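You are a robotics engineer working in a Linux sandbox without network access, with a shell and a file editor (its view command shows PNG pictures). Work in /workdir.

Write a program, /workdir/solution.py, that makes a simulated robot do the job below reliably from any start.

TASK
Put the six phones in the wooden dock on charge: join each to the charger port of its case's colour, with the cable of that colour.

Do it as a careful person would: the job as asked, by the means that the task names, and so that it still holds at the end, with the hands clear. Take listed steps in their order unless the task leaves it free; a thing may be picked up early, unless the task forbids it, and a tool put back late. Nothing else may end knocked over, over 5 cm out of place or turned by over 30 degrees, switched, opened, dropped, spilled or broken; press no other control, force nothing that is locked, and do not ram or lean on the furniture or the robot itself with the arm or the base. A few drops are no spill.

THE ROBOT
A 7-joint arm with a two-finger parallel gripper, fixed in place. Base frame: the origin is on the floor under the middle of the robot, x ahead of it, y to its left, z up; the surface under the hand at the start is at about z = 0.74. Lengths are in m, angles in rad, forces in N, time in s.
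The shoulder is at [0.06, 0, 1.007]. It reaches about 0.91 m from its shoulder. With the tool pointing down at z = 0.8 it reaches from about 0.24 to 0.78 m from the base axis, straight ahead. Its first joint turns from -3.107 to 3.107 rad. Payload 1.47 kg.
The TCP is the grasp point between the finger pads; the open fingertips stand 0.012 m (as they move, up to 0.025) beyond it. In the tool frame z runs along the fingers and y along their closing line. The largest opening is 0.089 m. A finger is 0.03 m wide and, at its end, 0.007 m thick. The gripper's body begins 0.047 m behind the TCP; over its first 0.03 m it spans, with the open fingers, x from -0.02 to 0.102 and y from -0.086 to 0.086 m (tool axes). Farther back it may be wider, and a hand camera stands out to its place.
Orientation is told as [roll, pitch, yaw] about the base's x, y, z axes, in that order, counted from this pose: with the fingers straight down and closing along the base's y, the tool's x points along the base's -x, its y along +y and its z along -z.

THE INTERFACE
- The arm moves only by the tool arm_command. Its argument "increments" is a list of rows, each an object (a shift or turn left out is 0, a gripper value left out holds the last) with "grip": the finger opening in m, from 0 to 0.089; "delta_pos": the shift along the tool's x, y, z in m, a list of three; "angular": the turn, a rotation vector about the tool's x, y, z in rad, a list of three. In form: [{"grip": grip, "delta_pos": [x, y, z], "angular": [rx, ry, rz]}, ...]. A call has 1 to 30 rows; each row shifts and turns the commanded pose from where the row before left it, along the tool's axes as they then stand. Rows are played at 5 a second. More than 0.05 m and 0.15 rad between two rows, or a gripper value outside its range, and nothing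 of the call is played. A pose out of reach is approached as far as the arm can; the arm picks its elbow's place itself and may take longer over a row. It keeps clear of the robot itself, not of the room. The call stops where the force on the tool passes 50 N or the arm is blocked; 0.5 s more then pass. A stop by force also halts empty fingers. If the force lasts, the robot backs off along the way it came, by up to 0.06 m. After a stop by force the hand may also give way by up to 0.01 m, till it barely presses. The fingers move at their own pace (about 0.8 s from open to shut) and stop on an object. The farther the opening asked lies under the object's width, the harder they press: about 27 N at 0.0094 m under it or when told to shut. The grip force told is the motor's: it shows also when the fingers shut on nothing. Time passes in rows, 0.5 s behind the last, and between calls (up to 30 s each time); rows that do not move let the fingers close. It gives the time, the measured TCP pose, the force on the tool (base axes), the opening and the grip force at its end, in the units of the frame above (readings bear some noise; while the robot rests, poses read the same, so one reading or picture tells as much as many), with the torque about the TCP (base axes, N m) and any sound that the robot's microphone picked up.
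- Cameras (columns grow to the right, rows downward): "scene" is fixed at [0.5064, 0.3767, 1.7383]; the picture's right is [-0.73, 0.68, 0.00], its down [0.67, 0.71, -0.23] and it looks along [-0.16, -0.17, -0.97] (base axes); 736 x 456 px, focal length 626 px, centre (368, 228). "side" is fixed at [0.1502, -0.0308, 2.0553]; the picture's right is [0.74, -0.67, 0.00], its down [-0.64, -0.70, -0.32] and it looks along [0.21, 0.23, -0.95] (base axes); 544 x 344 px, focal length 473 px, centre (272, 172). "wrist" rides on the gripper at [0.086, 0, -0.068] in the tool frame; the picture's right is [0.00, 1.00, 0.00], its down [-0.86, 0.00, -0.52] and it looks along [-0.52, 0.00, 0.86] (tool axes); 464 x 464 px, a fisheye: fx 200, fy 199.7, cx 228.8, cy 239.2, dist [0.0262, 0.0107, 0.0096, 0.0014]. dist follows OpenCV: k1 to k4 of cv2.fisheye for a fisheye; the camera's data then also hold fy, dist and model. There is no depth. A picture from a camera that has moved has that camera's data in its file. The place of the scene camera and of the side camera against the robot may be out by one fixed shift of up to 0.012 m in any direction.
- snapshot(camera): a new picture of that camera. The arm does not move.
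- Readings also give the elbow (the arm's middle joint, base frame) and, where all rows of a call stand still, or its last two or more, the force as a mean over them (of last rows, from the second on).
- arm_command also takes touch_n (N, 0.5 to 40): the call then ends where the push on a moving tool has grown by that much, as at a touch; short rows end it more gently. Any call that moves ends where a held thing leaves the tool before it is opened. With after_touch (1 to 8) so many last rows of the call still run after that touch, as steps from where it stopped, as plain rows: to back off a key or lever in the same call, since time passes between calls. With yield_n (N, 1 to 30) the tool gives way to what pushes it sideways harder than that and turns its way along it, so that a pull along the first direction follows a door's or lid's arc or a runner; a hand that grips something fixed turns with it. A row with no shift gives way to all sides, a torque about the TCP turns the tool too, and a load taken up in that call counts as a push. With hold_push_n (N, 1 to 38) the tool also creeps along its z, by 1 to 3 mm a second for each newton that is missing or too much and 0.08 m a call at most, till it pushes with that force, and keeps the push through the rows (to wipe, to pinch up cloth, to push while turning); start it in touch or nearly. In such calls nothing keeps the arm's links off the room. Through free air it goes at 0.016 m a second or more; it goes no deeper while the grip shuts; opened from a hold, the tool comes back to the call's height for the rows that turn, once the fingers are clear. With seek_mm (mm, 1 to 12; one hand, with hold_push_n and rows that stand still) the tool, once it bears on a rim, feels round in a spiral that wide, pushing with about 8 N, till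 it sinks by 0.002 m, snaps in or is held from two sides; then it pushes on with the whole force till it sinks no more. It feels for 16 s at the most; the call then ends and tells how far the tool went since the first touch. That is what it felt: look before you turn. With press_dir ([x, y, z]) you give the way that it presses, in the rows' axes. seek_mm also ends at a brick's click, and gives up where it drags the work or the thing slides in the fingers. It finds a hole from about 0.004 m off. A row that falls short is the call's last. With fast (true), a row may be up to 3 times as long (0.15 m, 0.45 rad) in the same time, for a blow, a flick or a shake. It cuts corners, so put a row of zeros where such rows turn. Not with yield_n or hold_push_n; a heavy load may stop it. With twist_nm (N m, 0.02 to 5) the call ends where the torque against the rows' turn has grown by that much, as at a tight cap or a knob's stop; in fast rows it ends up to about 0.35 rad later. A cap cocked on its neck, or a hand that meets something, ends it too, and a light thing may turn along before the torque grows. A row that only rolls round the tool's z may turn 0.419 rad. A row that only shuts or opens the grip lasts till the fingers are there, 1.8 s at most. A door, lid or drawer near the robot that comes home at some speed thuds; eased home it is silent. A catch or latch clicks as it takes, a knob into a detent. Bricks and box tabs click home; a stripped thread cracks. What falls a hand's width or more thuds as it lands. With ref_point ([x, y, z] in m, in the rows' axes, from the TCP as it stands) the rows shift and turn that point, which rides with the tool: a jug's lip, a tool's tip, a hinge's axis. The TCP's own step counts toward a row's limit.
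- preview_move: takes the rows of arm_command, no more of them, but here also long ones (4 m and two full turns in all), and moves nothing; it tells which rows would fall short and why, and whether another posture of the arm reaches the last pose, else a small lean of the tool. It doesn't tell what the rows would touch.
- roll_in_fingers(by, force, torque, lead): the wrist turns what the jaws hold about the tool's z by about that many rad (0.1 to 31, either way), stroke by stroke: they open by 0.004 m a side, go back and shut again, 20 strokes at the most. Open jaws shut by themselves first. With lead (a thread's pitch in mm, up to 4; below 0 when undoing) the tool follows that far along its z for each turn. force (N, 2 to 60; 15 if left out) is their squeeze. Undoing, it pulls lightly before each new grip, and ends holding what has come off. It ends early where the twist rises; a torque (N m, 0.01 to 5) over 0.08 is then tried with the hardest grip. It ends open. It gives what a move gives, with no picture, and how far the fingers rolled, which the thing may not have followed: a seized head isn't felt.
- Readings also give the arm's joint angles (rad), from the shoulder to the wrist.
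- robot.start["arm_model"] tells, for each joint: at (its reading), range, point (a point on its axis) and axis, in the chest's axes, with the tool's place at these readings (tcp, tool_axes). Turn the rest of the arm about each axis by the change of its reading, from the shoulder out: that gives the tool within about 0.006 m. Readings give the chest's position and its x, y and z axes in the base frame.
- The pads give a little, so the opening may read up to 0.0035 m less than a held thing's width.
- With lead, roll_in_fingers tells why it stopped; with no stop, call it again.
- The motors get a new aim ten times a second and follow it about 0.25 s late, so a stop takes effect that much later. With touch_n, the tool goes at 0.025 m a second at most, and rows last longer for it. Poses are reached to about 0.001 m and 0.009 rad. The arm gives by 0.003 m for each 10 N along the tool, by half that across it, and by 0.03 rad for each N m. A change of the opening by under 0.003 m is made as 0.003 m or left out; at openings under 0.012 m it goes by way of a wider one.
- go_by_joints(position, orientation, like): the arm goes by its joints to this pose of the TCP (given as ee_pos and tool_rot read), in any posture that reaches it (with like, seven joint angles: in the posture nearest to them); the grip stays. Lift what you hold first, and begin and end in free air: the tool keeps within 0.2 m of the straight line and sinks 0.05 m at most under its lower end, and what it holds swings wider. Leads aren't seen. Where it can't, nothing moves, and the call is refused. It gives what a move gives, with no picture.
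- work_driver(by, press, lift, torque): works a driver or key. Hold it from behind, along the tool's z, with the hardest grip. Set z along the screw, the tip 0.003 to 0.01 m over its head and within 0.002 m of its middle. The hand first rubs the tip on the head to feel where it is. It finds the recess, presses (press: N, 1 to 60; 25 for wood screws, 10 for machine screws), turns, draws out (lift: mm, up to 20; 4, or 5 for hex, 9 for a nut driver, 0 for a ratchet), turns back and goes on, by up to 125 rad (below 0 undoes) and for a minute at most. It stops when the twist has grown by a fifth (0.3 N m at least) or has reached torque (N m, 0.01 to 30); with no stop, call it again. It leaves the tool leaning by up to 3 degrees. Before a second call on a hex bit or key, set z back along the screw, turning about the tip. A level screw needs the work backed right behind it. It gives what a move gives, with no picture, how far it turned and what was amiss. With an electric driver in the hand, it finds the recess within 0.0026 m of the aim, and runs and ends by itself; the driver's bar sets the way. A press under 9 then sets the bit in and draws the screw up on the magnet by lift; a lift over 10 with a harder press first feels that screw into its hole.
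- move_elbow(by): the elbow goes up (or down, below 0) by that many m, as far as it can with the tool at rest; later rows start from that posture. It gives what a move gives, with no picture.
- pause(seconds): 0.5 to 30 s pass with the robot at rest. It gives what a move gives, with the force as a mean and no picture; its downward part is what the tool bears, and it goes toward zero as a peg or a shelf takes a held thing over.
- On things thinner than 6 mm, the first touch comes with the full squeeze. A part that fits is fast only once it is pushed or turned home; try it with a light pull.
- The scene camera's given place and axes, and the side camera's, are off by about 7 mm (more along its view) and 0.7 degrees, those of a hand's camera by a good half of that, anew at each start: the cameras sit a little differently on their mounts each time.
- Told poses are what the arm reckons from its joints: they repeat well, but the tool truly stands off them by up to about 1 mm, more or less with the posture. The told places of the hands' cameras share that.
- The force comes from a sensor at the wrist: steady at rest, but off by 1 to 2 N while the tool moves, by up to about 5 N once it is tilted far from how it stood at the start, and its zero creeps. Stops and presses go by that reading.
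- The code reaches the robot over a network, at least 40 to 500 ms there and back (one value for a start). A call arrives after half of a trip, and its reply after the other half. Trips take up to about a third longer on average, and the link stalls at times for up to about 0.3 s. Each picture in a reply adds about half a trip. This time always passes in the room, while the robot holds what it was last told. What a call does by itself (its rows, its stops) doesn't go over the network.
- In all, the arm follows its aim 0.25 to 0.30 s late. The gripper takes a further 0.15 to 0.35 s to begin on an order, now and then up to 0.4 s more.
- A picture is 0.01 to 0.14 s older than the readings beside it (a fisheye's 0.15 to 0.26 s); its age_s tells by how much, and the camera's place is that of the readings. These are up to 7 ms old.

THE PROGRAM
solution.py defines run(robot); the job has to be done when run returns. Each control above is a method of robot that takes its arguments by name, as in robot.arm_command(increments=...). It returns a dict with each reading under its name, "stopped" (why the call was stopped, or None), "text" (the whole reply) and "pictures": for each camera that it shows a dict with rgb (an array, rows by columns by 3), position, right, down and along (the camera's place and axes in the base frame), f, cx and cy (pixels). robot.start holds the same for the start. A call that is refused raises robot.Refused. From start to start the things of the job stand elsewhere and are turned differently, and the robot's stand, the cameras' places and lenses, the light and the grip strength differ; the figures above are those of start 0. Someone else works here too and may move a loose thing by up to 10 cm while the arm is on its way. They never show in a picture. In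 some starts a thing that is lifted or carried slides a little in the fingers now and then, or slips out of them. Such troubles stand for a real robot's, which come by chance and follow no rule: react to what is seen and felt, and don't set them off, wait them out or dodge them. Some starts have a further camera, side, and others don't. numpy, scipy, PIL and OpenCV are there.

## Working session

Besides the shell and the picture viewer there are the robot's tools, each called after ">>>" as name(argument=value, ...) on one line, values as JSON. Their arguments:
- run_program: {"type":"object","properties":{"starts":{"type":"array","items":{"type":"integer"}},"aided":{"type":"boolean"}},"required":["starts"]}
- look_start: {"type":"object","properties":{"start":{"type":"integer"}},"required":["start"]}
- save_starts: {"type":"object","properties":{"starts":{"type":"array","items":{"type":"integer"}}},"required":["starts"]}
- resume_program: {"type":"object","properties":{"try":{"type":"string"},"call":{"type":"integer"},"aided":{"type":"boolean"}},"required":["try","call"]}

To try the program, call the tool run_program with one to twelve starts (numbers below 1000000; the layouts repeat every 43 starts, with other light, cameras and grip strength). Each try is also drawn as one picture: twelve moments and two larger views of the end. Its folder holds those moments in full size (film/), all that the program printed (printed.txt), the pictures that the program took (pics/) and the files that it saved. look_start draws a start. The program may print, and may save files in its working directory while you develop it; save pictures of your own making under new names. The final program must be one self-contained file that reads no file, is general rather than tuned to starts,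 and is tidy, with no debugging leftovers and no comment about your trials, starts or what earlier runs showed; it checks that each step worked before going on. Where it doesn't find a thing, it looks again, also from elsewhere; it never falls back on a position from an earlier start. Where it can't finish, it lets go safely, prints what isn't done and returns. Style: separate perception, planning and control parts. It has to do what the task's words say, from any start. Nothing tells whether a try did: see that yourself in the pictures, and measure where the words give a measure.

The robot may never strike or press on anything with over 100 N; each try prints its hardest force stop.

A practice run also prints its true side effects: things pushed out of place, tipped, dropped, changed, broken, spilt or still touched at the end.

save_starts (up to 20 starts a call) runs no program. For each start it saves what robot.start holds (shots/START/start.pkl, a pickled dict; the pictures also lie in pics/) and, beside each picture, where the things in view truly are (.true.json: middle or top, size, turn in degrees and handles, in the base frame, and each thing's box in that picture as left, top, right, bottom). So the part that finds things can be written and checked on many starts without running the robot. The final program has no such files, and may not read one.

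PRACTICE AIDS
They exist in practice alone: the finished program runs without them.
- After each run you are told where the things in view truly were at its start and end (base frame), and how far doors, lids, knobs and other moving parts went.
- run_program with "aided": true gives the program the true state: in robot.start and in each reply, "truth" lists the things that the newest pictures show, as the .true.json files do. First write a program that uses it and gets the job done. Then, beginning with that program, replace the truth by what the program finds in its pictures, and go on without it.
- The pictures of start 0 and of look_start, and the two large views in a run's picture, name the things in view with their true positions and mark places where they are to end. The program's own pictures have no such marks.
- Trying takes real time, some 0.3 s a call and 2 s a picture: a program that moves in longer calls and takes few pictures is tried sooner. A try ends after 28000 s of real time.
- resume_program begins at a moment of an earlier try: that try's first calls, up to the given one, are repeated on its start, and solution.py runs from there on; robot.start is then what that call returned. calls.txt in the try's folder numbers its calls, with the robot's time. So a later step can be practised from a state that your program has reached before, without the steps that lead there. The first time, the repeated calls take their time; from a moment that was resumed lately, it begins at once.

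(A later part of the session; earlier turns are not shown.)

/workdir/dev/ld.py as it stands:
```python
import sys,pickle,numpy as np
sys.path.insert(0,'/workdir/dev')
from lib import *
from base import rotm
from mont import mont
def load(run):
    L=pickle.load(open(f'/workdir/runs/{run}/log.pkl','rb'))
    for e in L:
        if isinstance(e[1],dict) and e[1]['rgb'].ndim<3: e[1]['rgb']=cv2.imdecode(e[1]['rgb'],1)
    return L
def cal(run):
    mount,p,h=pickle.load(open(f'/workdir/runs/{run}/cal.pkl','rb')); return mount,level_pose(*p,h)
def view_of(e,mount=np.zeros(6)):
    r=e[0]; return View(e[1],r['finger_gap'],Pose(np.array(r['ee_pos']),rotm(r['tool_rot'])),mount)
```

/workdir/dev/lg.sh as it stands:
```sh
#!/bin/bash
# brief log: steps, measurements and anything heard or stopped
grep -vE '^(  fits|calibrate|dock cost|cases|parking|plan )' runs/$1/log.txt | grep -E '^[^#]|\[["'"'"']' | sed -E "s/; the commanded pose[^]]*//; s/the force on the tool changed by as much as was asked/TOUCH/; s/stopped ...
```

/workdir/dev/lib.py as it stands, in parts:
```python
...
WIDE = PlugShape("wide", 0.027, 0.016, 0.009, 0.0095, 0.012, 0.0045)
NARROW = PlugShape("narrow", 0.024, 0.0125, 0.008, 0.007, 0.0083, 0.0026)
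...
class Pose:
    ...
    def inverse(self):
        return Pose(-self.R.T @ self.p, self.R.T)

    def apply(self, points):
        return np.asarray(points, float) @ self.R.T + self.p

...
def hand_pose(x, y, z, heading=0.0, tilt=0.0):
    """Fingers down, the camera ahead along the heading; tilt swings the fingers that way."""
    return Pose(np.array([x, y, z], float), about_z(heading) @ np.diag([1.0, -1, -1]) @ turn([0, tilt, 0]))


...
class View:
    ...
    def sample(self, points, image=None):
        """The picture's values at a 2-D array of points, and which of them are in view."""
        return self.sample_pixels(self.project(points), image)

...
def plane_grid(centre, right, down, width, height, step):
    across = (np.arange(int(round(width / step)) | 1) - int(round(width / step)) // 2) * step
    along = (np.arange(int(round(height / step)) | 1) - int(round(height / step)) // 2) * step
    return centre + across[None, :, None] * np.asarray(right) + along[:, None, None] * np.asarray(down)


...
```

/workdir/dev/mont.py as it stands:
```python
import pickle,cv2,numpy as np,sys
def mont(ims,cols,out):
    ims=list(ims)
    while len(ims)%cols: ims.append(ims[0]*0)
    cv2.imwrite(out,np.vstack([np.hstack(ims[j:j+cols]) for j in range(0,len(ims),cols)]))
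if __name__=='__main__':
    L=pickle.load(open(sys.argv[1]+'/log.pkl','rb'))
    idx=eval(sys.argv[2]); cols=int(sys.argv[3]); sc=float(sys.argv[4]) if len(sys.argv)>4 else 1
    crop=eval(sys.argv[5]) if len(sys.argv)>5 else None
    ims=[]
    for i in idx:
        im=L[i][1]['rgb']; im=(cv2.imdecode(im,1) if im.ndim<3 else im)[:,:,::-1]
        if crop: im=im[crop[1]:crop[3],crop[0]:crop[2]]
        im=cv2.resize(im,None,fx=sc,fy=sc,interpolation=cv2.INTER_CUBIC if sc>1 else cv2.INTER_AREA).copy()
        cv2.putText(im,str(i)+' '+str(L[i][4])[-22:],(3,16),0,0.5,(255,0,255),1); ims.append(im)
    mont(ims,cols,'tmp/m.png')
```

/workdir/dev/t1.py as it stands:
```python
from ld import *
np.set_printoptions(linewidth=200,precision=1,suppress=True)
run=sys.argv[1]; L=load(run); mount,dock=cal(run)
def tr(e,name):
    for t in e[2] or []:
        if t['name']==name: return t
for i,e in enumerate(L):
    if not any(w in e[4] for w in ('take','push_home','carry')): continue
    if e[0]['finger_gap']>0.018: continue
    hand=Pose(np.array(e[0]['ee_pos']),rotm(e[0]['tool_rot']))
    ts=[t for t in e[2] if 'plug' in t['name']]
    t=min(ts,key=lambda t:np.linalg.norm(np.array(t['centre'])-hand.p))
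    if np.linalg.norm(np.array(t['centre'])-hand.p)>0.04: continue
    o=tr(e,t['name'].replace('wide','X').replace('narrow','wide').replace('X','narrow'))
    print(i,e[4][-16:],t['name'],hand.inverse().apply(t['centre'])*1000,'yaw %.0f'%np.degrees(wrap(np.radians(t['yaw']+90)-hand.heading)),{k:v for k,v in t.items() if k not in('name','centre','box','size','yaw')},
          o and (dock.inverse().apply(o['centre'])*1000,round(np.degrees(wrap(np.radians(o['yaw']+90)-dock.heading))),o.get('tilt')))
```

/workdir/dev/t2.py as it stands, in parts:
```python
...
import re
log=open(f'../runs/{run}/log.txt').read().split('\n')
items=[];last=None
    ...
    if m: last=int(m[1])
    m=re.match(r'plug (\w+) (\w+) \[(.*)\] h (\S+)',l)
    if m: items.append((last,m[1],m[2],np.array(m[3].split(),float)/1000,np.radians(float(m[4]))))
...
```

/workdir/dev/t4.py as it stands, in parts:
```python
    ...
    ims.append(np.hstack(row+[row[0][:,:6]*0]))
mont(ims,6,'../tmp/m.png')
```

```bash
cd /workdir && dev/lg.sh 015_start5 | grep -vE '^(grip|slide)'; tail -22 runs/015_start10/log.txt | cut -c1-200 | head -12
```

```text
STEP wide black [-0.134 -0.062] [-0.06 -0.496]
plug black wide [-133.9 -61.6 5.8] h -30 p 2 r 9 0.98
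#54 JC/push_home n14 t97.9 p[-21.5, -450.7, 44.0] F[-1.6, 0.8, -0.1] g0.016 ["row 13: TOUCH]
pushed False [-3.7 -0.7 -0.1]
#55 JC/push_home n13 t101.5 p[-15.0, -450.8, 43.4] F[-1.9, -0.2, 0.0] g0.016 ['heard: snap', "row 13: TOUCH]
pushed True [ 2.8 -0.8 -0.7]
plug black narrow [ -48.1 -519.1 4.2] h -18 p 1 r -8 0.98
#77 JP/push_home n12 t131.2 p[8.6, -496.0, 80.7] F[-9.0, 2.7, 1.8] g0.0123 ['heard: snap']
pushed True [ 1.6 -1. 0.1]
STEP wide green [-0.169 -0.02 ] [-0.06 -0.226]
plug green wide [-168.6 -20.1 4.4] h 53 p 1 r -0 0.95
#115 JC/push_home n14 t194.1 p[-17.1, -180.2, 42.9] F[-9.2, -0.0, 2.3] g0.016 ['heard: snap']
pushed True [ 0.7 -0.2 -0.7]
plug green narrow [ -45.6 -250.7 3.9] h -20 p 2 r 1 0.97
#138 JP/push_home n12 t225.2 p[12.7, -225.5, 79.6] F[-15.8, 0.5, 4.7] g0.0123 ['heard: snap']
pushed True [ 0.5 -0.5 0.3]
STEP wide red [-0.066 -0.109] [-0.06 -0.046]
plug red wide [ -66. -109.8 5.4] h -6 p 2 r 6 0.97
#175 JC/push_home n14 t284.9 p[-19.0, 0.0, 43.5] F[6.0, 0.2, -3.9] g0.016 ['heard: snap', "row 13: TOUCH]
pushed True [-1.2 0. -0.2]
plug red narrow [-36.8 -71. 4.5] h -21 p 2 r -4 0.97
#198 JP/push_home n12 t316.2 p[13.3, -44.9, 79.0] F[-10.9, 0.1, 1.5] g0.0123 ['heard: snap']
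pushed True [1.1 0.1 0. ]
STEP wide yellow [-0.144 -0.353] [-0.06 -0.136]
plug yellow wide [-142.7 -352.6 4.9] h 16 p 0 r 6 0.97
#235 JC/push_home n14 t376.8 p[-17.7, -90.3, 43.7] F[-12.3, 0.4, 3.8] g0.016 ['heard: snap']
pushed True [ 0.1 -0.3 0.3]
plug yellow narrow [ -45.5 -162.8 5.3] h -20 p 4 r -6 0.95
#250 JP/take n8 t396.8 p[-51.0, -161.5, 29.7] F[-1.5, -0.1, 2.8] g0.0213 ["row 8: TOUCH]
#251 JP/take/set_grip n1 t398.3 p[-52.2, -164.5, 30.3] F[-2.0, -0.7, 0.8] g0.0045 ['stops so far: 1, the hardest at 50 N', 'row 1: the force on the tool passed its limit 
take failed 0.0045
#252 JP/take/let_go/set_grip n1 t399.5 p[-51.7, -163.2, 30.7] F[-0.1, 0.2, 0.2] g0.0204 ['stops so far: 1, the hardest at 50 N']
#253 JP/take/let_go/rise n3 t400.9 p[-51.7, -163.5, 50.2] F[-0.6, 0.4, -0.8] g0.0204 ['stops so far: 1, the hardest at 50 N']
#254 JP/take/let_go/rise n2 t402.1 p[-51.7, -163.2, 110.2] F[-0.8, 0.1, -1.3] g0.0204 ['stops so far: 1, the hardest at 50 N']
#255 survey n5 t403.9 p[-180.6, -0.7, 149.2] F[-0.8, 0.4, -0.7] g0.0888 ['stops so far: 1, the hardest at 50 N']
#256 survey/unfold n0 t405.1 p[-180.0, 0.6, 150.3] F[-0.8, 0.2, -0.8] g0.0888 ['stops so far: 1, the hardest at 50 N']
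#257 survey n4 t406.6 p[-179.9, 0.5, 150.3] F[-0.8, 0.4, -0.6] g0.0888 ['stops so far: 1, the hardest at 50 N']
#259 survey n7 t409.3 p[-180.2, -175.2, 150.1] F[-0.9, 0.2, -0.9] g0.0888 ['stops so far: 1, the hardest at 50 N']
#261 survey n7 t411.9 p[-180.2, -349.9, 150.0] F[-0.8, 0.1, -0.7] g0.0888 ['stops so far: 1, the hardest at 50 N']
#263 survey n7 t414.5 p[-180.1, -525.0, 149.9] F[-0.9, 0.1, -0.7] g0.0888 ['stops so far: 1, the hardest at 50 N']
STEP narrow yellow [-0.031 -0.144] None
#265 JP/inspect n13 t419.1 p[-105.8, -94.5, 84.7] F[-0.8, -0.0, -0.7] g0.026 ['stops so far: 1, the hardest at 50 N']
#267 JP/inspect n6 t421.4 p[-105.9, -194.1, 85.0] F[-1.3, -0.0, -0.8] g0.026 ['stops so far: 1, the hardest at 50 N']
plug yellow narrow [ -30.7 -144.3 5.2] h -11 p 5 r -0 0.93
#269 JP/take n2 t424.1 p[-38.4, -142.6, 86.7] F[-0.8, 0.1, -1.1] g0.0221 ['stops so far: 1, the hardest at 50 N']
#270 JP/take/settle n3 t425.5 p[-38.9, -142.4, 51.7] F[-0.8, 0.5, -0.8] g0.0221 ['stops so far: 1, the hardest at 50 N']
#272 JP/take n1 t426.9 p[-38.2, -142.5, 39.6] F[-0.6, 0.1, -0.9] g0.0221 ['stops so far: 1, the hardest at 50 N']
#273 JP/take n8 t429.2 p[-38.6, -142.6, 27.0] F[-0.8, 0.1, -0.9] g0.0221 ['stops so far: 1, the hardest at 50 N']
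#274 JP/take/set_grip n1 t430.6 p[-38.5, -142.7, 27.2] F[-1.1, 0.5, -0.8] g0.0123 ['stops so far: 1, the hardest at 50 N']
#276 JP/take n4 t432.6 p[-38.5, -142.6, 52.1] F[-0.8, 0.1, -1.1] g0.0123 ['stops so far: 1, the hardest at 50 N']
#278 JP n2 t434.3 p[-38.2, -135.3, 79.7] F[-0.8, 0.4, -1.0] g0.0123 ['stops so far: 1, the hardest at 50 N']
#279 JP/push_home n3 t435.7 p[-19.3, -134.8, 79.2] F[-0.9, 0.1, -0.8] g0.0123 ['stops so far: 1, the hardest at 50 N']
#281 JP/push_home/settle n8 t438.5 p[0.9, -134.9, 79.2] F[-1.0, 0.1, -1.1] g0.0123 ['stops so far: 1, the hardest at 50 N']
#282 JP/push_home n12 t441.2 p[6.4, -134.5, 78.7] F[-2.7, -0.0, -0.3] g0.0123 ['stops so far: 1, the hardest at 50 N', "row 10: TOUCH]
pushed False [-5.8 0.5 -0.5]
pushed False [-5.8 0.5 -0.5]
#283 JP/push_home n2 t442.4 p[3.9, -134.9, 79.8] F[-0.9, 0.1, -0.8] g0.0123 ['stops so far: 1, the hardest at 50 N']
#284 JP/push_home n5 t453.4 p[13.4, -135.9, 85.4] F[-2.4, -0.3, -0.3] g0.0123 ['went: [0.0059, 0.0041, 0.0068]', 'stops so far: 1, the hardest at 50 N', 'row 5: it sank a
pushed False [ 1.2 -0.9 6.2]
#285 JP/push_home n13 t456.7 p[18.0, -135.9, 83.6] F[-1.5, -0.1, -1.0] g0.0123 ['stops so far: 1, the hardest at 50 N', "row 13: TOUCH]
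#286 JP/push_home n1 t457.7 p[17.9, -136.0, 83.6] F[-0.7, 0.1, -0.8] g0.0123 ['stops so far: 1, the hardest at 50 N']
#287 JP/finish n10 t460.4 p[-60.5, -136.2, 84.5] F[-0.9, -0.1, -1.1] g0.0123 ['stops so far: 1, the hardest at 50 N']
#288 JP/finish/lay_down n3 t461.8 p[-65.2, -136.2, 47.6] F[-2.0, 0.3, 5.4] g0.0123 ['stops so far: 1, the hardest at 50 N']
#289 JP/finish/lay_down n8 t463.6 p[-66.2, -136.4, 43.5] F[-3.9, 0.6, 2.2] g0.0123 ['stops so far: 1, the hardest at 50 N', "row 5: TOUCH]
#290 JP/finish/lay_down/let_go/set_grip n1 t465.4 p[-67.0, -136.4, 42.9] F[-2.3, 0.1, -0.8] g0.0207 ['stops so far: 1, the hardest at 50 N']
#291 finish/lay_down/let_go/rise n3 t466.8 p[-66.1, -136.4, 63.1] F[-1.2, 0.1, -0.9] g0.0204 ['stops so far: 1, the hardest at 50 N']
#292 finish/lay_down/let_go/rise n2 t468.0 p[-66.8, -135.9, 108.9] F[-1.0, -0.0, -1.1] g0.0204 ['stops so far: 1, the hardest at 50 N']
#293 survey n5 t469.9 p[-180.4, 1.0, 148.7] F[-1.1, 0.6, -0.8] g0.0888 ['stops so far: 1, the hardest at 50 N']
#294 survey/unfold n0 t471.1 p[-180.0, 0.7, 149.9] F[-0.8, 0.1, -1.0] g0.0888 ['stops so far: 1, the hardest at 50 N']
#295 survey n4 t472.7 p[-180.1, 0.7, 149.8] F[-1.2, 0.1, -0.7] g0.0888 ['stops so far: 1, the hardest at 50 N']
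#297 survey n7 t475.3 p[-180.6, -175.0, 150.1] F[-1.3, -0.1, -0.7] g0.0888 ['stops so far: 1, the hardest at 50 N']
#299 survey n7 t478.0 p[-180.4, -349.9, 150.2] F[-1.2, 0.1, -0.5] g0.0888 ['stops so far: 1, the hardest at 50 N']
#301 survey n7 t480.6 p[-180.3, -524.5, 150.0] F[-1.3, 0.2, -0.8] g0.0888 ['stops so far: 1, the hardest at 50 N']
STEP narrow yellow [-0.094 -0.142] None
#303 JP/inspect n13 t485.3 p[-170.3, -91.9, 85.5] F[-1.3, 0.1, -0.6] g0.026 ['stops so far: 1, the hardest at 50 N']
#305 JP/inspect n6 t487.7 p[-169.4, -191.7, 85.1] F[-1.1, 0.1, -0.9] g0.026 ['stops so far: 1, the hardest at 50 N']
#307 survey/rise n1 t489.3 p[-170.0, -191.6, 110.4] F[-1.0, 0.1, -0.6] g0.026 ['stops so far: 1, the hardest at 50 N']
#308 survey n5 t491.1 p[-180.5, 0.3, 150.0] F[-0.8, 0.3, -0.7] g0.0885 ['stops so far: 1, the hardest at 50 N']
#309 survey/unfold n0 t492.1 p[-180.5, 0.5, 150.0] F[-1.1, -0.0, -0.6] g0.0885 ['stops so far: 1, the hardest at 50 N']
#310 survey n4 t493.7 p[-180.4, 0.4, 150.0] F[-1.3, 0.1, -0.7] g0.0885 ['stops so far: 1, the hardest at 50 N']
#312 survey n7 t496.2 p[-180.2, -175.1, 150.2] F[-1.1, 0.1, -0.8] g0.0885 ['stops so far: 1, the hardest at 50 N']
#314 survey n7 t498.8 p[-180.2, -349.8, 149.5] F[-1.1, -0.1, -0.8] g0.0885 ['stops so far: 1, the hardest at 50 N']
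#316 survey n7 t501.4 p[-180.4, -524.6, 149.4] F[-1.3, -0.0, -0.9] g0.0885 ['stops so far: 1, the hardest at 50 N']
STEP narrow yellow [-0.094 -0.142] None
#318 JP/inspect n13 t506.1 p[-170.1, -91.5, 85.0] F[-1.3, 0.4, -1.0] g0.026 ['stops so far: 1, the hardest at 50 N']
#320 JP/inspect n6 t508.5 p[-170.3, -191.4, 84.7] F[-1.3, -0.1, -0.8] g0.026 ['stops so far: 1, the hardest at 50 N']
#322 survey/rise n1 t510.1 p[-170.0, -191.4, 109.8] F[-1.5, 0.4, -0.9] g0.026 ['stops so far: 1, the hardest at 50 N']
#323 survey n5 t511.9 p[-180.0, 0.3, 150.1] F[-1.2, -0.1, -0.9] g0.0888 ['stops so far: 1, the hardest at 50 N']
#324 survey/unfold n0 t512.9 p[-179.9, 0.0, 150.0] F[-1.1, 0.1, -0.8] g0.0888 ['stops so far: 1, the hardest at 50 N']
#325 survey n4 t514.5 p[-179.8, 0.1, 150.0] F[-1.3, -0.1, -0.8] g0.0888 ['stops so far: 1, the hardest at 50 N']
#327 survey n7 t517.1 p[-180.2, -175.1, 150.0] F[-0.9, 0.1, -0.9] g0.0888 ['stops so far: 1, the hardest at 50 N']
#329 survey n7 t519.7 p[-180.3, -350.0, 150.0] F[-1.4, -0.0, -0.7] g0.0888 ['stops so far: 1, the hardest at 50 N']
#331 survey n7 t522.3 p[-180.3, -525.0, 150.1] F[-1.1, 0.2, -0.8] g0.0888 ['stops so far: 1, the hardest at 50 N']
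STEP wide white [-0.079 -0.28 ] [-0.06 -0.406]
#333 JC/inspect n10 t526.3 p[-154.4, -229.9, 85.1] F[-1.2, -0.1, -0.8] g0.0263 ['stops so far: 1, the hardest at 50 N']
#335 JC/inspect n6 t528.7 p[-154.6, -329.8, 85.3] F[-0.9, 0.1, -0.7] g0.0263 ['stops so far: 1, the hardest at 50 N']
plug white wide [ -78.8 -280.8 6.1] h -0 p 2 r 11 0.98
#337 JC/take n2 t531.1 p[-83.0, -280.3, 85.0] F[-1.1, 0.1, -0.6] g0.0263 ['stops so far: 1, the hardest at 50 N']
#338 JC/take/settle n3 t532.5 p[-83.8, -280.5, 50.4] F[-1.3, 0.1, -0.6] g0.0263 ['stops so far: 1, the hardest at 50 N']
#339 JC/take/settle n3 t533.9 p[-82.4, -280.9, 50.6] F[-1.1, 0.1, -0.6] g0.0263 ['stops so far: 1, the hardest at 50 N']
#341 JC/take n1 t535.3 p[-82.9, -281.0, 38.8] F[-1.1, 0.3, -0.6] g0.0263 ['stops so far: 1, the hardest at 50 N']
#342 JC/take n8 t537.7 p[-82.7, -281.2, 26.5] F[-1.1, 0.1, -0.7] g0.0263 ['stops so far: 1, the hardest at 50 N']
#343 JC/take/set_grip n1 t539.3 p[-82.7, -281.2, 26.4] F[-1.2, 0.1, -0.9] g0.016 ['stops so far: 1, the hardest at 50 N']
#345 JC/take n4 t541.3 p[-82.9, -280.9, 51.3] F[-1.2, -0.1, -0.9] g0.016 ['stops so far: 1, the hardest at 50 N']
#347 JC/carry n16 t545.6 p[-53.7, -281.0, 357.3] F[-1.3, 0.1, -1.1] g0.016 ['stops so far: 1, the hardest at 50 N']
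#348 JC/carry n7 t547.8 p[-74.6, -373.6, 356.9] F[-0.7, -0.0, -1.1] g0.016 ['stops so far: 1, the hardest at 50 N']
#349 JC/carry n15 t551.6 p[-6.1, -374.0, 286.4] F[-1.3, 0.1, -1.4] g0.016 ['stops so far: 1, the hardest at 50 N']
#350 JC/carry n5 t553.4 p[-4.8, -374.2, 251.5] F[-1.1, 0.5, -1.0] g0.016 ['stops so far: 1, the hardest at 50 N']
#351 JC/carry n11 t556.4 p[-45.2, -360.2, 92.6] F[-1.1, 0.4, -0.9] g0.016 ['stops so far: 1, the hardest at 50 N']
#352 JC/push_home n5 t558.2 p[-41.1, -359.6, 44.2] F[-1.0, -0.0, -0.8] g0.016 ['stops so far: 1, the hardest at 50 N']
#354 JC/push_home/settle n5 t560.3 p[-30.9, -359.6, 44.0] F[-1.1, -0.0, -0.8] g0.016 ['stops so far: 1, the hardest at 50 N']
#355 JC/push_home n14 t563.9 p[-16.9, -360.4, 44.0] F[6.0, -1.8, -3.8] g0.016 ['heard: snap', 'stops so far: 1, the hardest at 50 N', "row 14: TOUCH]
pushed True [ 0.9 -0.4 0. ]
#356 JC/push_home n1 t564.9 p[-17.0, -360.5, 44.0] F[5.9, -1.3, -3.6] g0.016 ['stops so far: 1, the hardest at 50 N']
#357 JC/finish/let_go/set_grip n1 t567.2 p[-16.9, -360.4, 43.9] F[-0.8, 0.1, -0.7] g0.0241 ['stops so far: 1, the hardest at 50 N']
#358 JC/finish/let_go/rise n3 t568.6 p[-19.7, -361.4, 63.5] F[-1.1, 0.2, -0.6] g0.0241 ['stops so far: 1, the hardest at 50 N']
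#359 JC/finish/let_go/rise n2 t570.0 p[-19.7, -360.8, 110.3] F[-1.1, -0.0, -0.5] g0.0241 ['stops so far: 1, the hardest at 50 N']
#360 JP/inspect n6 t571.9 p[-137.6, -355.8, 86.0] F[-1.2, 0.1, -0.6] g0.0272 ['stops so far: 1, the hardest at 50 N']
#362 JP/inspect n6 t574.3 p[-138.2, -456.1, 86.1] F[-1.0, -0.0, -0.9] g0.0272 ['stops so far: 1, the hardest at 50 N']
plug white narrow [ -44.2 -429.2 5. ] h -18 p 1 r -8 0.97
#364 JP/take n3 t576.8 p[-52.9, -426.6, 87.0] F[-0.8, -0.1, -1.0] g0.0213 ['stops so far: 1, the hardest at 50 N']
#365 JP/take/settle n3 t578.2 p[-54.1, -427.1, 51.6] F[-1.3, 0.1, -0.8] g0.0213 ['stops so far: 1, the hardest at 50 N']
#366 JP/take/settle n3 t579.6 p[-50.5, -427.1, 51.7] F[-1.0, -0.0, -1.0] g0.0213 ['stops so far: 1, the hardest at 50 N']
#368 JP/take n1 t581.0 p[-50.5, -427.0, 39.2] F[-1.2, 0.2, -0.5] g0.0213 ['stops so far: 1, the hardest at 50 N']
#369 JP/take n8 t583.3 p[-50.5, -427.1, 27.2] F[-1.3, 0.2, 0.1] g0.0213 ['stops so far: 1, the hardest at 50 N']
#370 JP/take/set_grip n1 t584.7 p[-50.5, -427.1, 27.1] F[-1.1, 0.3, -0.9] g0.0123 ['stops so far: 1, the hardest at 50 N']
#372 JP/take n4 t586.7 p[-50.9, -426.8, 51.5] F[-1.1, -0.0, -1.0] g0.0123 ['stops so far: 1, the hardest at 50 N']
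#374 JP n3 t588.6 p[-38.8, -405.2, 80.9] F[-1.0, 0.1, -1.4] g0.0123 ['stops so far: 1, the hardest at 50 N']
#375 JP/push_home n3 t590.0 p[-20.2, -405.2, 80.0] F[-1.2, -0.1, -1.0] g0.0123 ['stops so far: 1, the hardest at 50 N']
#377 JP/push_home/settle n8 t592.8 p[-0.4, -405.2, 80.2] F[-1.2, 0.4, -1.1] g0.0123 ['stops so far: 1, the hardest at 50 N']
#378 JP/push_home n12 t596.0 p[12.5, -405.6, 80.0] F[-10.4, 2.3, 2.2] g0.0123 ['heard: snap', 'stops so far: 1, the hardest at 50 N']
pushed True [ 1.5 -0.6 0.1]
#379 JP/push_home n1 t597.0 p[12.5, -405.4, 80.0] F[-1.7, 0.3, -0.7] g0.0123 ['stops so far: 1, the hardest at 50 N']
#380 JP/finish/let_go/set_grip n1 t598.4 p[12.5, -405.4, 80.1] F[-0.8, 0.2, -0.8] g0.0204 ['stops so far: 1, the hardest at 50 N']
#381 JP/finish/let_go/rise n3 t599.8 p[12.6, -405.9, 99.7] F[-1.1, 0.1, -0.8] g0.0204 ['stops so far: 1, the hardest at 50 N']
#382 JP/finish/let_go/rise n1 t600.8 p[12.6, -406.1, 109.7] F[-1.1, -0.0, -0.8] g0.0204 ['stops so far: 1, the hardest at 50 N']
#383 survey n6 t603.0 p[-180.5, -525.5, 149.7] F[-0.6, -0.1, -0.5] g0.0888 ['stops so far: 1, the hardest at 50 N']
#384 survey/unfold n0 t604.4 p[-179.9, -525.0, 150.2] F[-0.9, -0.4, -0.7] g0.0888 ['stops so far: 1, the hardest at 50 N']
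#385 survey n4 t606.0 p[-180.0, -525.0, 150.0] F[-0.9, -0.2, -0.5] g0.0888 ['stops so far: 1, the hardest at 50 N']
#387 survey n7 t608.5 p[-180.2, -349.8, 150.1] F[-0.9, -0.1, -0.5] g0.0888 ['stops so far: 1, the hardest at 50 N']
#389 survey n7 t611.1 p[-180.3, -174.5, 150.2] F[-1.1, 0.1, -0.7] g0.0888 ['stops so far: 1, the hardest at 50 N']
#391 survey n7 t613.7 p[-180.1, -0.0, 150.3] F[-0.7, 0.1, -0.8] g0.0888 ['stops so far: 1, the hardest at 50 N']
STEP wide blue [-0.176 -0.474] [-0.06 -0.316]
#393 JC/inspect n13 t618.2 p[-251.2, -424.0, 84.4] F[-0.8, 0.1, -0.6] g0.026 ['stops so far: 1, the hardest at 50 N']
#395 JC/inspect n6 t620.6 p[-251.3, -523.6, 85.0] F[-0.7, -0.1, -0.5] g0.026 ['stops so far: 1, the hardest at 50 N']
plug blue wide [-174.9 -474.6 4.9] h -23 p -0 r -9 0.97
#397 JC/take n3 t623.3 p[-178.9, -473.5, 85.9] F[-0.9, -0.4, -0.8] g0.026 ['stops so far: 1, the hardest at 50 N']
#398 JC/take/settle n3 t624.7 p[-179.3, -472.9, 50.5] F[-0.8, -0.3, -0.9] g0.026 ['stops so far: 1, the hardest at 50 N']
#400 JC/take n1 t626.2 p[-179.1, -473.1, 38.1] F[-0.9, -0.1, -1.1] g0.026 ['stops so far: 1, the hardest at 50 N']
#401 JC/take n8 t628.6 p[-178.9, -472.8, 26.1] F[-0.6, -0.2, -0.5] g0.026 ['stops so far: 1, the hardest at 50 N']
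#402 JC/take/set_grip n1 t630.0 p[-178.9, -472.8, 26.1] F[-0.9, -0.1, -0.5] g0.016 ['stops so far: 1, the hardest at 50 N']
#404 JC/take n4 t632.0 p[-179.0, -472.9, 50.5] F[-1.1, -0.2, -0.8] g0.016 ['stops so far: 1, the hardest at 50 N']
#406 JC/carry n16 t636.4 p[-142.7, -488.3, 356.1] F[-0.7, -0.1, -1.3] g0.016 ['stops so far: 1, the hardest at 50 N']
#407 JC/carry n15 t640.1 p[-74.5, -283.5, 357.1] F[-0.8, -0.2, -1.0] g0.016 ['stops so far: 1, the hardest at 50 N']
#408 JC/carry n15 t643.9 p[-3.7, -284.0, 286.6] F[-0.8, 0.1, -1.2] g0.016 ['stops so far: 1, the hardest at 50 N']
#409 JC/carry n5 t645.9 p[-3.0, -283.9, 251.3] F[-0.6, -0.1, -1.1] g0.016 ['stops so far: 1, the hardest at 50 N']
#410 JC/carry n11 t648.9 p[-46.3, -269.6, 91.9] F[-1.1, -0.1, -0.9] g0.016 ['stops so far: 1, the hardest at 50 N']
#411 JC/push_home n5 t650.7 p[-41.7, -269.0, 43.8] F[-0.8, 0.1, -0.9] g0.016 ['stops so far: 1, the hardest at 50 N']
#413 JC/push_home/settle n5 t652.8 p[-31.8, -269.9, 43.8] F[-0.6, -0.1, -0.9] g0.016 ['stops so far: 1, the hardest at 50 N']
#414 JC/push_home n14 t656.4 p[-18.0, -270.5, 43.3] F[-11.0, 0.2, 3.2] g0.016 ['heard: snap', 'stops so far: 1, the hardest at 50 N']
pushed True [-0.2 -0.5 -0.3]
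#415 JC/push_home n2 t657.7 p[-18.0, -270.5, 43.3] F[0.4, -1.0, -1.7] g0.016 ['stops so far: 1, the hardest at 50 N']
#416 JC/finish/let_go/set_grip n1 t659.1 p[-18.5, -270.2, 43.4] F[-0.8, -0.3, -0.6] g0.0241 ['stops so far: 1, the hardest at 50 N']
#417 JC/finish/let_go/rise n3 t660.5 p[-18.3, -269.4, 63.7] F[-0.7, -0.0, -1.0] g0.0241 ['stops so far: 1, the hardest at 50 N']
#418 JC/finish/let_go/rise n2 t661.7 p[-18.4, -270.2, 110.2] F[-0.8, -0.0, -0.7] g0.0241 ['stops so far: 1, the hardest at 50 N']
#419 JP/inspect n6 t663.7 p[-135.7, -265.4, 85.0] F[-0.5, 0.1, -0.5] g0.0272 ['stops so far: 1, the hardest at 50 N']
#421 JP/inspect n6 t666.1 p[-135.6, -365.7, 85.2] F[-0.8, -0.1, -0.8] g0.0272 ['stops so far: 1, the hardest at 50 N']
#423 survey/rise n1 t667.8 p[-135.8, -364.8, 109.6] F[-0.4, 0.1, -0.7] g0.0272 ['stops so far: 1, the hardest at 50 N']
#424 survey n4 t669.9 p[-180.7, -524.4, 150.1] F[-0.7, -0.1, -0.9] g0.0885 ['stops so far: 1, the hardest at 50 N']
#425 survey/unfold n0 t671.0 p[-180.2, -525.0, 149.8] F[-0.5, 0.1, -0.9] g0.0885 ['stops so far: 1, the hardest at 50 N']
#426 survey n4 t672.5 p[-180.1, -525.1, 150.0] F[-0.6, -0.1, -0.9] g0.0885 ['stops so far: 1, the hardest at 50 N']
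#428 survey n7 t675.1 p[-180.5, -350.3, 149.8] F[-0.6, -0.1, -0.6] g0.0885 ['stops so far: 1, the hardest at 50 N']
#430 survey n7 t677.7 p[-180.1, -175.2, 149.8] F[-0.8, -0.2, -0.9] g0.0885 ['stops so far: 1, the hardest at 50 N']
#432 survey n7 t680.3 p[-180.0, 0.1, 149.8] F[-0.6, -0.2, -0.3] g0.0885 ['stops so far: 1, the hardest at 50 N']
STEP narrow blue [-0.048 -0.342] None
#434 JP/inspect n10 t684.1 p[-122.8, -293.0, 84.9] F[-0.8, -0.4, -0.8] g0.0255 ['stops so far: 1, the hardest at 50 N']
#436 JP/inspect n6 t686.5 p[-122.6, -392.8, 84.9] F[-0.6, -0.1, -0.7] g0.0255 ['stops so far: 1, the hardest at 50 N']
#438 survey/rise n1 t688.1 p[-122.5, -392.2, 109.0] F[-0.7, -0.3, -0.8] g0.0255 ['stops so far: 1, the hardest at 50 N']
#439 survey n4 t690.5 p[-179.4, -524.6, 149.8] F[-0.8, -0.4, -0.7] g0.0888 ['stops so far: 1, the hardest at 50 N']
#440 survey/unfold n0 t692.4 p[-179.5, -524.6, 149.5] F[-0.4, 0.1, -0.9] g0.0888 ['stops so far: 1, the hardest at 50 N']
#441 survey n4 t694.0 p[-180.3, -524.8, 149.9] F[-0.8, -0.3, -0.7] g0.0888 ['stops so far: 1, the hardest at 50 N']
#443 survey n7 t696.6 p[-179.7, -350.1, 149.7] F[-0.4, -0.1, -0.6] g0.0888 ['stops so far: 1, the hardest at 50 N']
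#445 survey n7 t699.1 p[-180.1, -175.0, 150.1] F[-0.4, -0.2, -0.4] g0.0888 ['stops so far: 1, the hardest at 50 N']
#447 survey n7 t701.7 p[-179.5, -0.0, 149.9] F[-0.8, -0.1, -0.7] g0.0888 ['stops so far: 1, the hardest at 50 N']
STEP narrow blue [-0.048 -0.343] None
#449 JP/inspect n10 t705.6 p[-122.5, -293.3, 84.9] F[-0.6, -0.6, -0.5] g0.0263 ['stops so far: 1, the hardest at 50 N']
#451 JP/inspect n6 t708.0 p[-122.7, -393.4, 84.9] F[-0.5, -0.2, -0.5] g0.0263 ['stops so far: 1, the hardest at 50 N']
#453 survey/rise n1 t709.6 p[-123.0, -393.0, 109.0] F[-0.4, -0.3, -0.6] g0.0263 ['stops so far: 1, the hardest at 50 N']
#454 survey n4 t712.0 p[-179.6, -524.6, 150.3] F[-0.4, -0.2, -0.7] g0.0888 ['stops so far: 1, the hardest at 50 N']
#455 survey/unfold n0 t713.9 p[-180.6, -525.1, 150.1] F[-0.6, -0.3, -0.3] g0.0888 ['stops so far: 1, the hardest at 50 N']
#456 survey n4 t715.5 p[-180.4, -525.0, 150.2] F[-0.5, -0.2, -0.3] g0.0888 ['stops so far: 1, the hardest at 50 N']
#458 survey n7 t718.1 p[-180.1, -350.1, 149.9] F[-0.4, -0.3, -0.6] g0.0888 ['stops so far: 1, the hardest at 50 N']
#460 survey n7 t720.6 p[-180.3, -175.3, 150.4] F[-0.6, -0.4, -0.5] g0.0888 ['stops so far: 1, the hardest at 50 N']
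#462 survey n7 t723.2 p[-180.0, 0.2, 150.2] F[-0.8, -0.4, -0.3] g0.0888 ['stops so far: 1, the hardest at 50 N']
STEP narrow blue [-0.048 -0.343] None
#464 JP/inspect n10 t727.1 p[-123.0, -293.8, 85.0] F[-0.6, -0.3, -0.8] g0.0263 ['stops so far: 1, the hardest at 50 N']
#466 JP/inspect n6 t729.5 p[-123.1, -393.1, 84.9] F[-0.6, -0.4, -0.6] g0.0263 ['stops so far: 1, the hardest at 50 N']
#468 survey/rise n1 t731.3 p[-122.1, -393.5, 110.6] F[-0.4, -0.4, -0.7] g0.0263 ['stops so far: 1, the hardest at 50 N']
#469 survey n4 t732.9 p[-180.1, -525.0, 149.0] F[-0.4, -0.4, -1.2] g0.0888 ['stops so far: 1, the hardest at 50 N']
#470 survey/unfold n0 t734.0 p[-180.6, -524.7, 149.6] F[-0.4, -0.4, -0.5] g0.0888 ['stops so far: 1, the hardest at 50 N']
#471 survey n4 t735.5 p[-180.6, -524.8, 149.4] F[-0.4, -0.4, -0.5] g0.0888 ['stops so far: 1, the hardest at 50 N']
#473 survey n7 t738.1 p[-180.6, -349.9, 150.3] F[-0.6, -0.5, -0.4] g0.0888 ['stops so far: 1, the hardest at 50 N']
#475 survey n7 t740.7 p[-180.4, -174.9, 150.2] F[-0.6, -0.6, -0.5] g0.0888 ['stops so far: 1, the hardest at 50 N']
#477 survey n7 t743.3 p[-180.2, 0.3, 149.9] F[-0.5, -0.4, -0.5] g0.0888 ['stops so far: 1, the hardest at 50 N']
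#479 rise n2 t745.7 p[-180.5, -0.2, 200.5] F[-0.4, -0.5, -0.3] g0.0888 ['stops so far: 1, the hardest at 50 N']
#459 survey n7 t651.2 p[-180.2, -174.6, 149.7] F[-0.0, -0.3, 0.7] g0.0888 j0.206 
#460 pic132 survey
#461 survey n7 t653.5 p[-180.0, 0.3, 149.4] F[-0.1, -0.4, 0.5] g0.0888 j0.38 
#462 pic133 survey
STEP narrow blue [-0.046 -0.34 ] None
#463 join_phone/inspect n10 t657.0 p[-120.6, -290.4, 84.4] F[-0.1, -0.4, 0.5] g0.0257 j0.159 
#464 pic134 join_phone/inspect
#465 join_phone/inspect n6 t659.1 p[-120.6, -390.5, 84.7] F[0.1, -0.5, 0.8] g0.0257 j0.126 
#466 pic135 join_phone/inspect
#467 survey/rise n1 t660.6 p[-120.3, -390.8, 110.3] F[0.1, -0.5, 0.6] g0.0257 j0.129 
#468 survey n4 t662.0 p[-179.9, -523.8, 149.7] F[0.1, -0.1, 0.5] g0.0888 j0.093 
#469 survey/unfold n0 t663.0 p[-179.8, -525.3, 150.8] F[0.1, -0.4, 0.6] g0.0888 j0.009 
```

```bash
cd /workdir && dev/lg.sh 015_start3 | grep -vE '^(grip|slide)'; python3 - <<'E'
import cv2,numpy as np
ims=[cv2.imread(f'runs/015_start{s}/film.png')[600:1000] for s in (10,5,3)]
cv2.imwrite('tmp/m.png',np.vstack(ims))
E
```

```text
STEP park black [-0.073 -0.101] [-0.175 -0.11 ]
plug black wide [ -71.9 -101. 5.9] h 10 p 2 r 10 0.96
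STEP park black [-0.176 -0.066] [-0.19 -0.1 ]
plug black wide [-174. -66.3 7. ] h -7 p 2 r 18 0.96
STEP park black [-0.192 -0.055] [-0.19 0.01]
plug black wide [-190.7 -56. 7.1] h -7 p -4 r 15 0.96
STEP wide yellow [-0.046 -0.401] [-0.06 -0.136]
plug yellow wide [ -46.3 -401.4 6.2] h 7 p 2 r 6 0.97
#153 JC/push_home n14 t293.4 p[-17.8, -89.9, 43.7] F[-11.4, 0.6, 4.3] g0.0159 ['heard: snap']
pushed True [0. 0.1 0.6]
plug yellow narrow [ -49.2 -163.1 5.5] h -25 p 4 r -5 0.96
#176 JP/push_home n12 t330.8 p[13.1, -134.8, 78.7] F[-11.8, 0.9, 4.2] g0.0123 ['heard: snap']
pushed True [ 0.9 0.2 -0.1]
STEP wide white [-0.089 -0.29 ] [-0.06 -0.406]
plug white wide [ -89. -290.9 7.3] h -38 p -1 r 9 0.98
#213 JC/push_home n14 t400.3 p[-17.7, -360.1, 43.2] F[6.6, -2.6, -3.7] g0.0159 ['heard: snap', "row 14: TOUCH]
pushed True [ 0.1 -0.1 -0.1]
plug white narrow [ -38.8 -426.9 6.2] h -21 p 3 r -6 0.98
#237 JP/push_home n12 t438.7 p[14.0, -405.9, 79.0] F[-9.3, 1.5, 2.5] g0.0123 ['heard: snap']
pushed True [ 1.8 -0.9 0.6]
STEP wide blue [-0.104 -0.449] [-0.06 -0.316]
plug blue wide [-104.3 -451. 12. ] h -39 p 15 r 71 0.77
#274 JC/push_home n14 t509.4 p[-23.7, -270.9, 42.3] F[-1.1, -0.0, 0.1] g0.0159 ["row 14: TOUCH]
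pushed False [-5.9 -0.9 -2.5]
pushed False [ 3.2 -3.2 1.4]
#277 JC/push_home n5 t532.6 p[-13.8, -263.4, 49.9] F[-8.8, 0.5, -3.3] g0.0159 ['went: [-0.0062, 0.0085, 0.0049]']
pushed False [4. 6.6 5.1]
#278 JC/push_home n13 t535.6 p[-13.6, -263.5, 50.2] F[-4.3, 0.6, 2.5] g0.0159 ["row 10: TOUCH]
#282 JC/finish/lay_down n8 t541.7 p[-61.9, -270.0, 43.1] F[0.0, 0.0, -0.5] g0.0159 ["row 3: TOUCH]
STEP wide black [-0.192 0.056] [-0.06 -0.496]
plug black wide [-189. 53.7 7.8] h -7 p -6 r 19 0.96
#306 JC/take n8 t580.0 p[-193.7, 54.1, 25.8] F[0.1, -0.1, -0.2] g0.0261 ["row 8: TOUCH]
#321 JC/push_home n14 t617.2 p[-23.0, -450.4, 42.1] F[-0.8, -0.1, -0.4] g0.0159 ["row 14: TOUCH]
pushed False [-2.7 -0.4 0.8]
#322 JC/push_home n13 t620.8 p[-18.3, -450.7, 42.1] F[-2.3, 1.3, 1.4] g0.0159 ['heard: snap', "row 13: TOUCH]
pushed True [ 2. -0.7 0.8]
plug black narrow [ -37.8 -515.9 5.5] h -13 p -0 r 6 0.98
#345 JP/push_home n12 t658.9 p[9.5, -495.9, 80.9] F[-8.4, 1.9, 3.3] g0.0123 ['heard: snap']
pushed True [ 1.4 -0.9 0.1]
STEP park green [-0.05 0.009] [-0.175 -0.02 ]
plug green wide [-49.9 8.6 6. ] h -2 p 2 r 7 0.98
STEP wide red [-0.144 -0.204] [-0.06 -0.046]
plug red wide [-142.9 -204. 5.5] h -19 p -0 r 5 0.98
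#416 JC/push_home n14 t789.6 p[-18.5, 0.4, 43.7] F[6.7, 0.5, -2.9] g0.0159 ['heard: snap', "row 12: TOUCH]
pushed True [-0.7 0.4 0.1]
plug red narrow [-45.8 -69.8 5.8] h -21 p 4 r -9 0.98
#440 JP/push_home n12 t827.7 p[13.1, -45.2, 78.7] F[-12.6, -0.2, 4.6] g0.0123 ['heard: snap']
pushed True [ 0.9 -0.2 0.2]
STEP wide green [-0.176 0.026] [-0.06 -0.226]
plug green wide [-174.2 25.4 6.4] h -6 p -1 r 8 0.98
#478 JC/push_home n14 t901.6 p[-18.1, -180.2, 44.5] F[5.7, -0.8, -3.5] g0.0159 ['heard: snap', "row 14: TOUCH]
pushed True [-0.3 -0.2 0.6]
plug green narrow [ -40.5 -243.8 5.6] h -14 p 3 r 4 0.98
#502 JP/push_home n12 t941.1 p[12.9, -225.2, 79.9] F[-11.5, 1.5, 3.7] g0.0123 ['heard: snap']
pushed True [ 0.7 -0.2 0.6]
STEP wide blue [-0.058 -0.27 ] [-0.06 -0.316]
plug blue wide [ -58.4 -270.4 7. ] h 4 p -4 r 10 0.98
#539 JC/push_home n14 t1010.1 p[-20.8, -270.2, 44.6] F[-2.6, 0.2, 1.5] g0.0159 ["row 13: TOUCH]
pushed False [-3. -0.2 0.8]
#540 JC/push_home n13 t1013.9 p[-15.0, -270.3, 42.7] F[-3.7, 0.7, 2.0] g0.0159 ['heard: snap', "row 13: TOUCH]
pushed True [ 2.8 -0.3 -1.1]
plug blue narrow [ -38.4 -337.4 5.1] h -16 p 3 r 3 0.98
#562 JP/push_home n12 t1049.0 p[13.8, -315.4, 78.4] F[-11.1, 2.6, 4.5] g0.0123 ['heard: snap']
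pushed True [ 1.6 -0.4 0.2]
```

View /workdir/tmp/m.png

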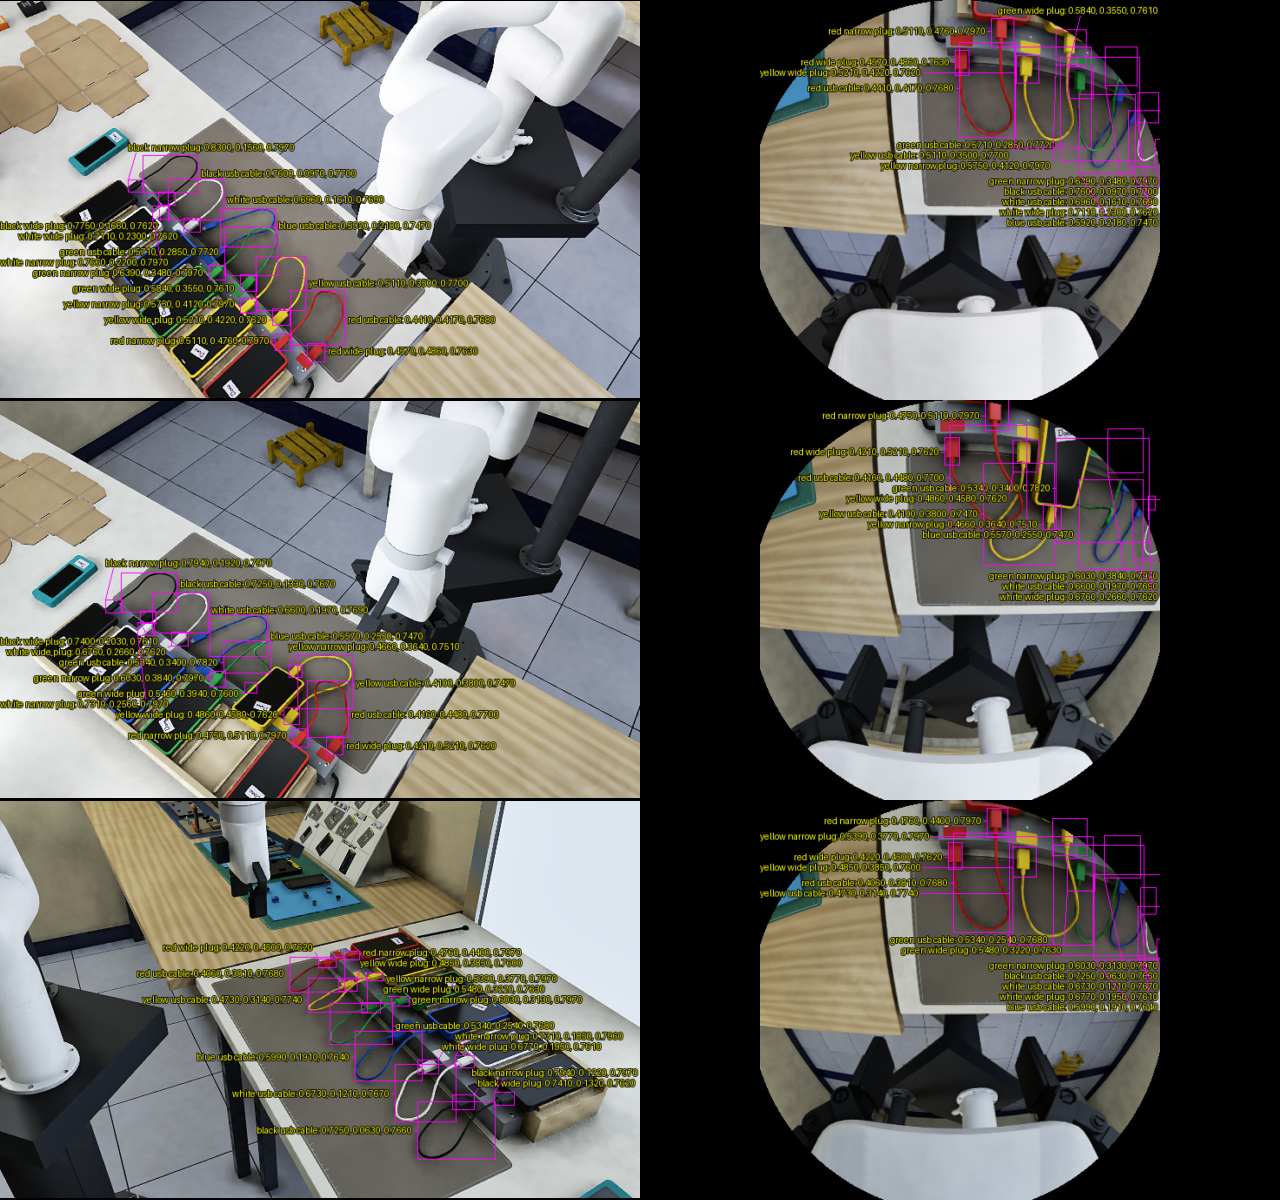

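```bash
cd /workdir && sed -i "s/ex=\[x\[:150\] for x in l\['text'\].split('\\\\n') if x.split(':')\[0\] not in s.SKIP/ex=[x[:150] for x in l['text'].split('\\\\n') if x.split(':')[0] not in s.SKIP+('stops so far',)/" dev/wrap.py && grep -c "stops so far" dev/wrap.py; cd dev; for s in 10 5 3; do python3 t1.py 015_start$s | grep -E 'push_home' | grep wide | sed "s/'foot_top_z.*}//; s/array//; s/harger.push_home//" ; done;  python3 t1.py 015_start5 | grep 'yellow narrow'| sed "s/array//"; grep -E 'pic' ../runs/015_start5/log.txt | awk '{print $1,$2,$3}' | sed -n '66,84p' | tr '\n' ' '
```

```text
1
19  black wide plug [ 3.4  1.8 23.3] yaw -0 {'tilt': 88,  (([ -56.4, -509.4,    4. ]), -18, 90)
44  green wide plug [ 3.7  1.1 22.2] yaw -0 {'tilt': 90,  (([ -61. , -242.8,    5. ]), -19, 90)
60  red wide plug [ 3.4  1.4 21.3] yaw -0 {'tilt': 88,  (([-53.7, -60.3,   4. ]), -18, 90)
76  yellow wide plug [ 4.9  1.5 21.8] yaw -0 {'tilt': 90,  (([ -54.6, -154.4,    4. ]), -23, 90)
99  white wide plug [ 2.6  0.9 21.7] yaw -0 {'tilt': 91,  (([ -56.3, -418.8,    4. ]), -18, 90)
19  black wide plug [ 6.1 -0.1 21.9] yaw -0 {'tilt': 90,  (([ -53.9, -507.6,    4. ]), -20, 90)
35  green wide plug [ 5.9 -0.7 20.6] yaw -0 {'tilt': 90,  (([ -55.5, -238.9,    4. ]), -20, 90)
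51  red wide plug [ 6.7 -0.2 21.3] yaw -0 {'tilt': 90,  (([-47.9, -64.2,   4. ]), -20, 90)
67  yellow wide plug [ 6.9 -0.5 21.3] yaw -0 {'tilt': 90,  (([ -54.2, -152.6,    4. ]), -21, 90)
102  white wide plug [ 4.7  0.2 22.2] yaw 0 {'tilt': 90,  (([ -53.9, -418.5,    4. ]), -19, 90)
46  yellow wide plug [ 4.3 -0.2 21.8] yaw 0 {'tilt': 90,  (([ -62.5, -153.2,    5. ]), -24, 90)
62  white wide plug [ 4.5 -0.4 20.8] yaw 0 {'tilt': 91,  (([ -49.6, -419.1,    4. ]), -23, 90)
88  black wide plug [ 4.3 -0.7 20.6] yaw -0 {'tilt': 91,  (([ -51.6, -503.2,    4. ]), -16, 90)
113  red wide plug [ 5. -0. 22.] yaw 0 {'tilt': 90,  (([-55.5, -61.3,   5. ]), -23, 90)
129  green wide plug [ 3.9 -0.5 21.2] yaw 0 {'tilt': 88,  (([ -51.8, -233.1,    4. ]), -15, 90)
78 join_phone/take yellow narrow plug [ 6.3 -0.2 23.9] yaw 1 {'tilt': 90, 'foot_top_z': [0.74, 0.748]} (([-11.2, -89.7,  22. ]), 0, 90)
79 join_phone/take yellow narrow plug [ 6.9 -0.9 23.8] yaw 1 {'tilt': 90, 'foot_top_z': [0.765, 0.773]} (([-11.2, -89.7,  22. ]), 0, 90)
80 _phone/push_home yellow narrow plug [ 6.1 -0.5 24.2] yaw 0 {'tilt': 85, 'foot_top_z': [0.789, 0.801]} (([-11.2, -89.7,  22. ]), 0, 90)
#223 pic65 join_charger/take #225 pic66 join_charger/take #232 pic67 join_charger/push_home #241 pic68 join_phone/inspect #243 pic69 join_phone/inspect #248 pic70 join_phone/take #258 pic71 survey #260 pic72 survey #262 pic73 survey #264 pic74 survey #266 pic75 join_phone/inspect #268 pic76 join_phone/inspect #271 pic77 join_phone/take #275 pic78 join_phone/take #277 pic79 join_phone/take #280 pic80 join_phone/push_home #296 pic81 survey #298 pic82 survey #300 pic83 survey 
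```

```bash
cd /workdir/dev && grep -n slide ../runs/015_start5/log.txt | tr '\n' ' '; echo; grep -n slide ../runs/015_start3/log.txt | tr '\n' ' '; cat > t6.py <<'E'
from ld import *
import re
def holds(run):
    L=load(run); mount,dock=cal(run); out=[]
    log=open(f'../runs/{run}/log.txt').read().split('\n'); seq=[]
    for l in log:
        m=re.match(r'plug (\w+) (\w+)',l)
        if m: col,shape=m[1],{'wide':WIDE,'narrow':NARROW}[m[2]]
        m=re.match(r'grip \[(.*?)\] \[(.*?)\]',l)
        if m: g=hand_pose(*np.array(m[1].split(),float)/1000,0,-float(m[2].split()[1])); seq=[]
        m=re.match(r'#\d+ pic(\d+) (.*)',l)
        if m:
            seq.append(int(m[1]))
            if 'push_home' in m[2]: out.append((col,shape,g,[(k,view_of(L[k],mount),[t for t in L[k][2] or [] if t['name']==f'{col} {shape.name} plug']) for k in seq[1:]]))
    return out
if __name__=='__main__':
  ims=[]
  for col,s,g,vs in holds('015_start5')+holds('015_start10')[:4]:
    row=[]
    for k,v,t in vs:
        P=v.hand@g.inverse()
        rgb,_=v.sample(P.apply(plane_grid(np.array([0.003,0,s.height/2]),[0,-1,0],[-1,0,0],0.02,0.06,0.00025)))
        im=(np.clip(rgb/255,0,1)**0.7*255).astype('uint8')[:,:,::-1].copy()
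        for x in (s.length/2,-s.length/2): r=int(120-(x-0.003)/0.00025); im[r,:10]=(0,0,255)
        cv2.putText(im,str(k),(0,12),0,0.4,(255,0,255)); row.append(im)
    ims.append(np.hstack(row[-3:]+[row[0][:,:6]*0]))
  mont(ims,5,'../tmp/m.png')
E
python3 t6.py
```

```text
64:slide [-3.2  0. ] 94:slide [ 0. -6.] 137:slide [-0.3 -0.5] 166:slide [-1.3  0.5] 210:slide [-0.3  0.5] 239:slide [-3.3  0.5] 282:slide [3.3 0.5] 340:slide [-1.7  1.5] 424:slide [0.5 0.5] 452:slide [-6.8  0.3] 495:slide [-0.8  0.3] 
182:slide [0. 1.] 210:slide [-2.7  1.2] 253:slide [-2.8  0.7] 282:slide [0.8 0. ] 327:slide [0.  0.8] 382:slide [-2.3  0. ] 412:slide [0.3 0.7] 495:slide [0.  0.5] 525:slide [-2.5 -0.5] 570:slide [-0.2  0.3] 599:slide [-1.3  1.2] 643:slide [-0.3  0. ] 673:slide [0.7 0.5] 
```

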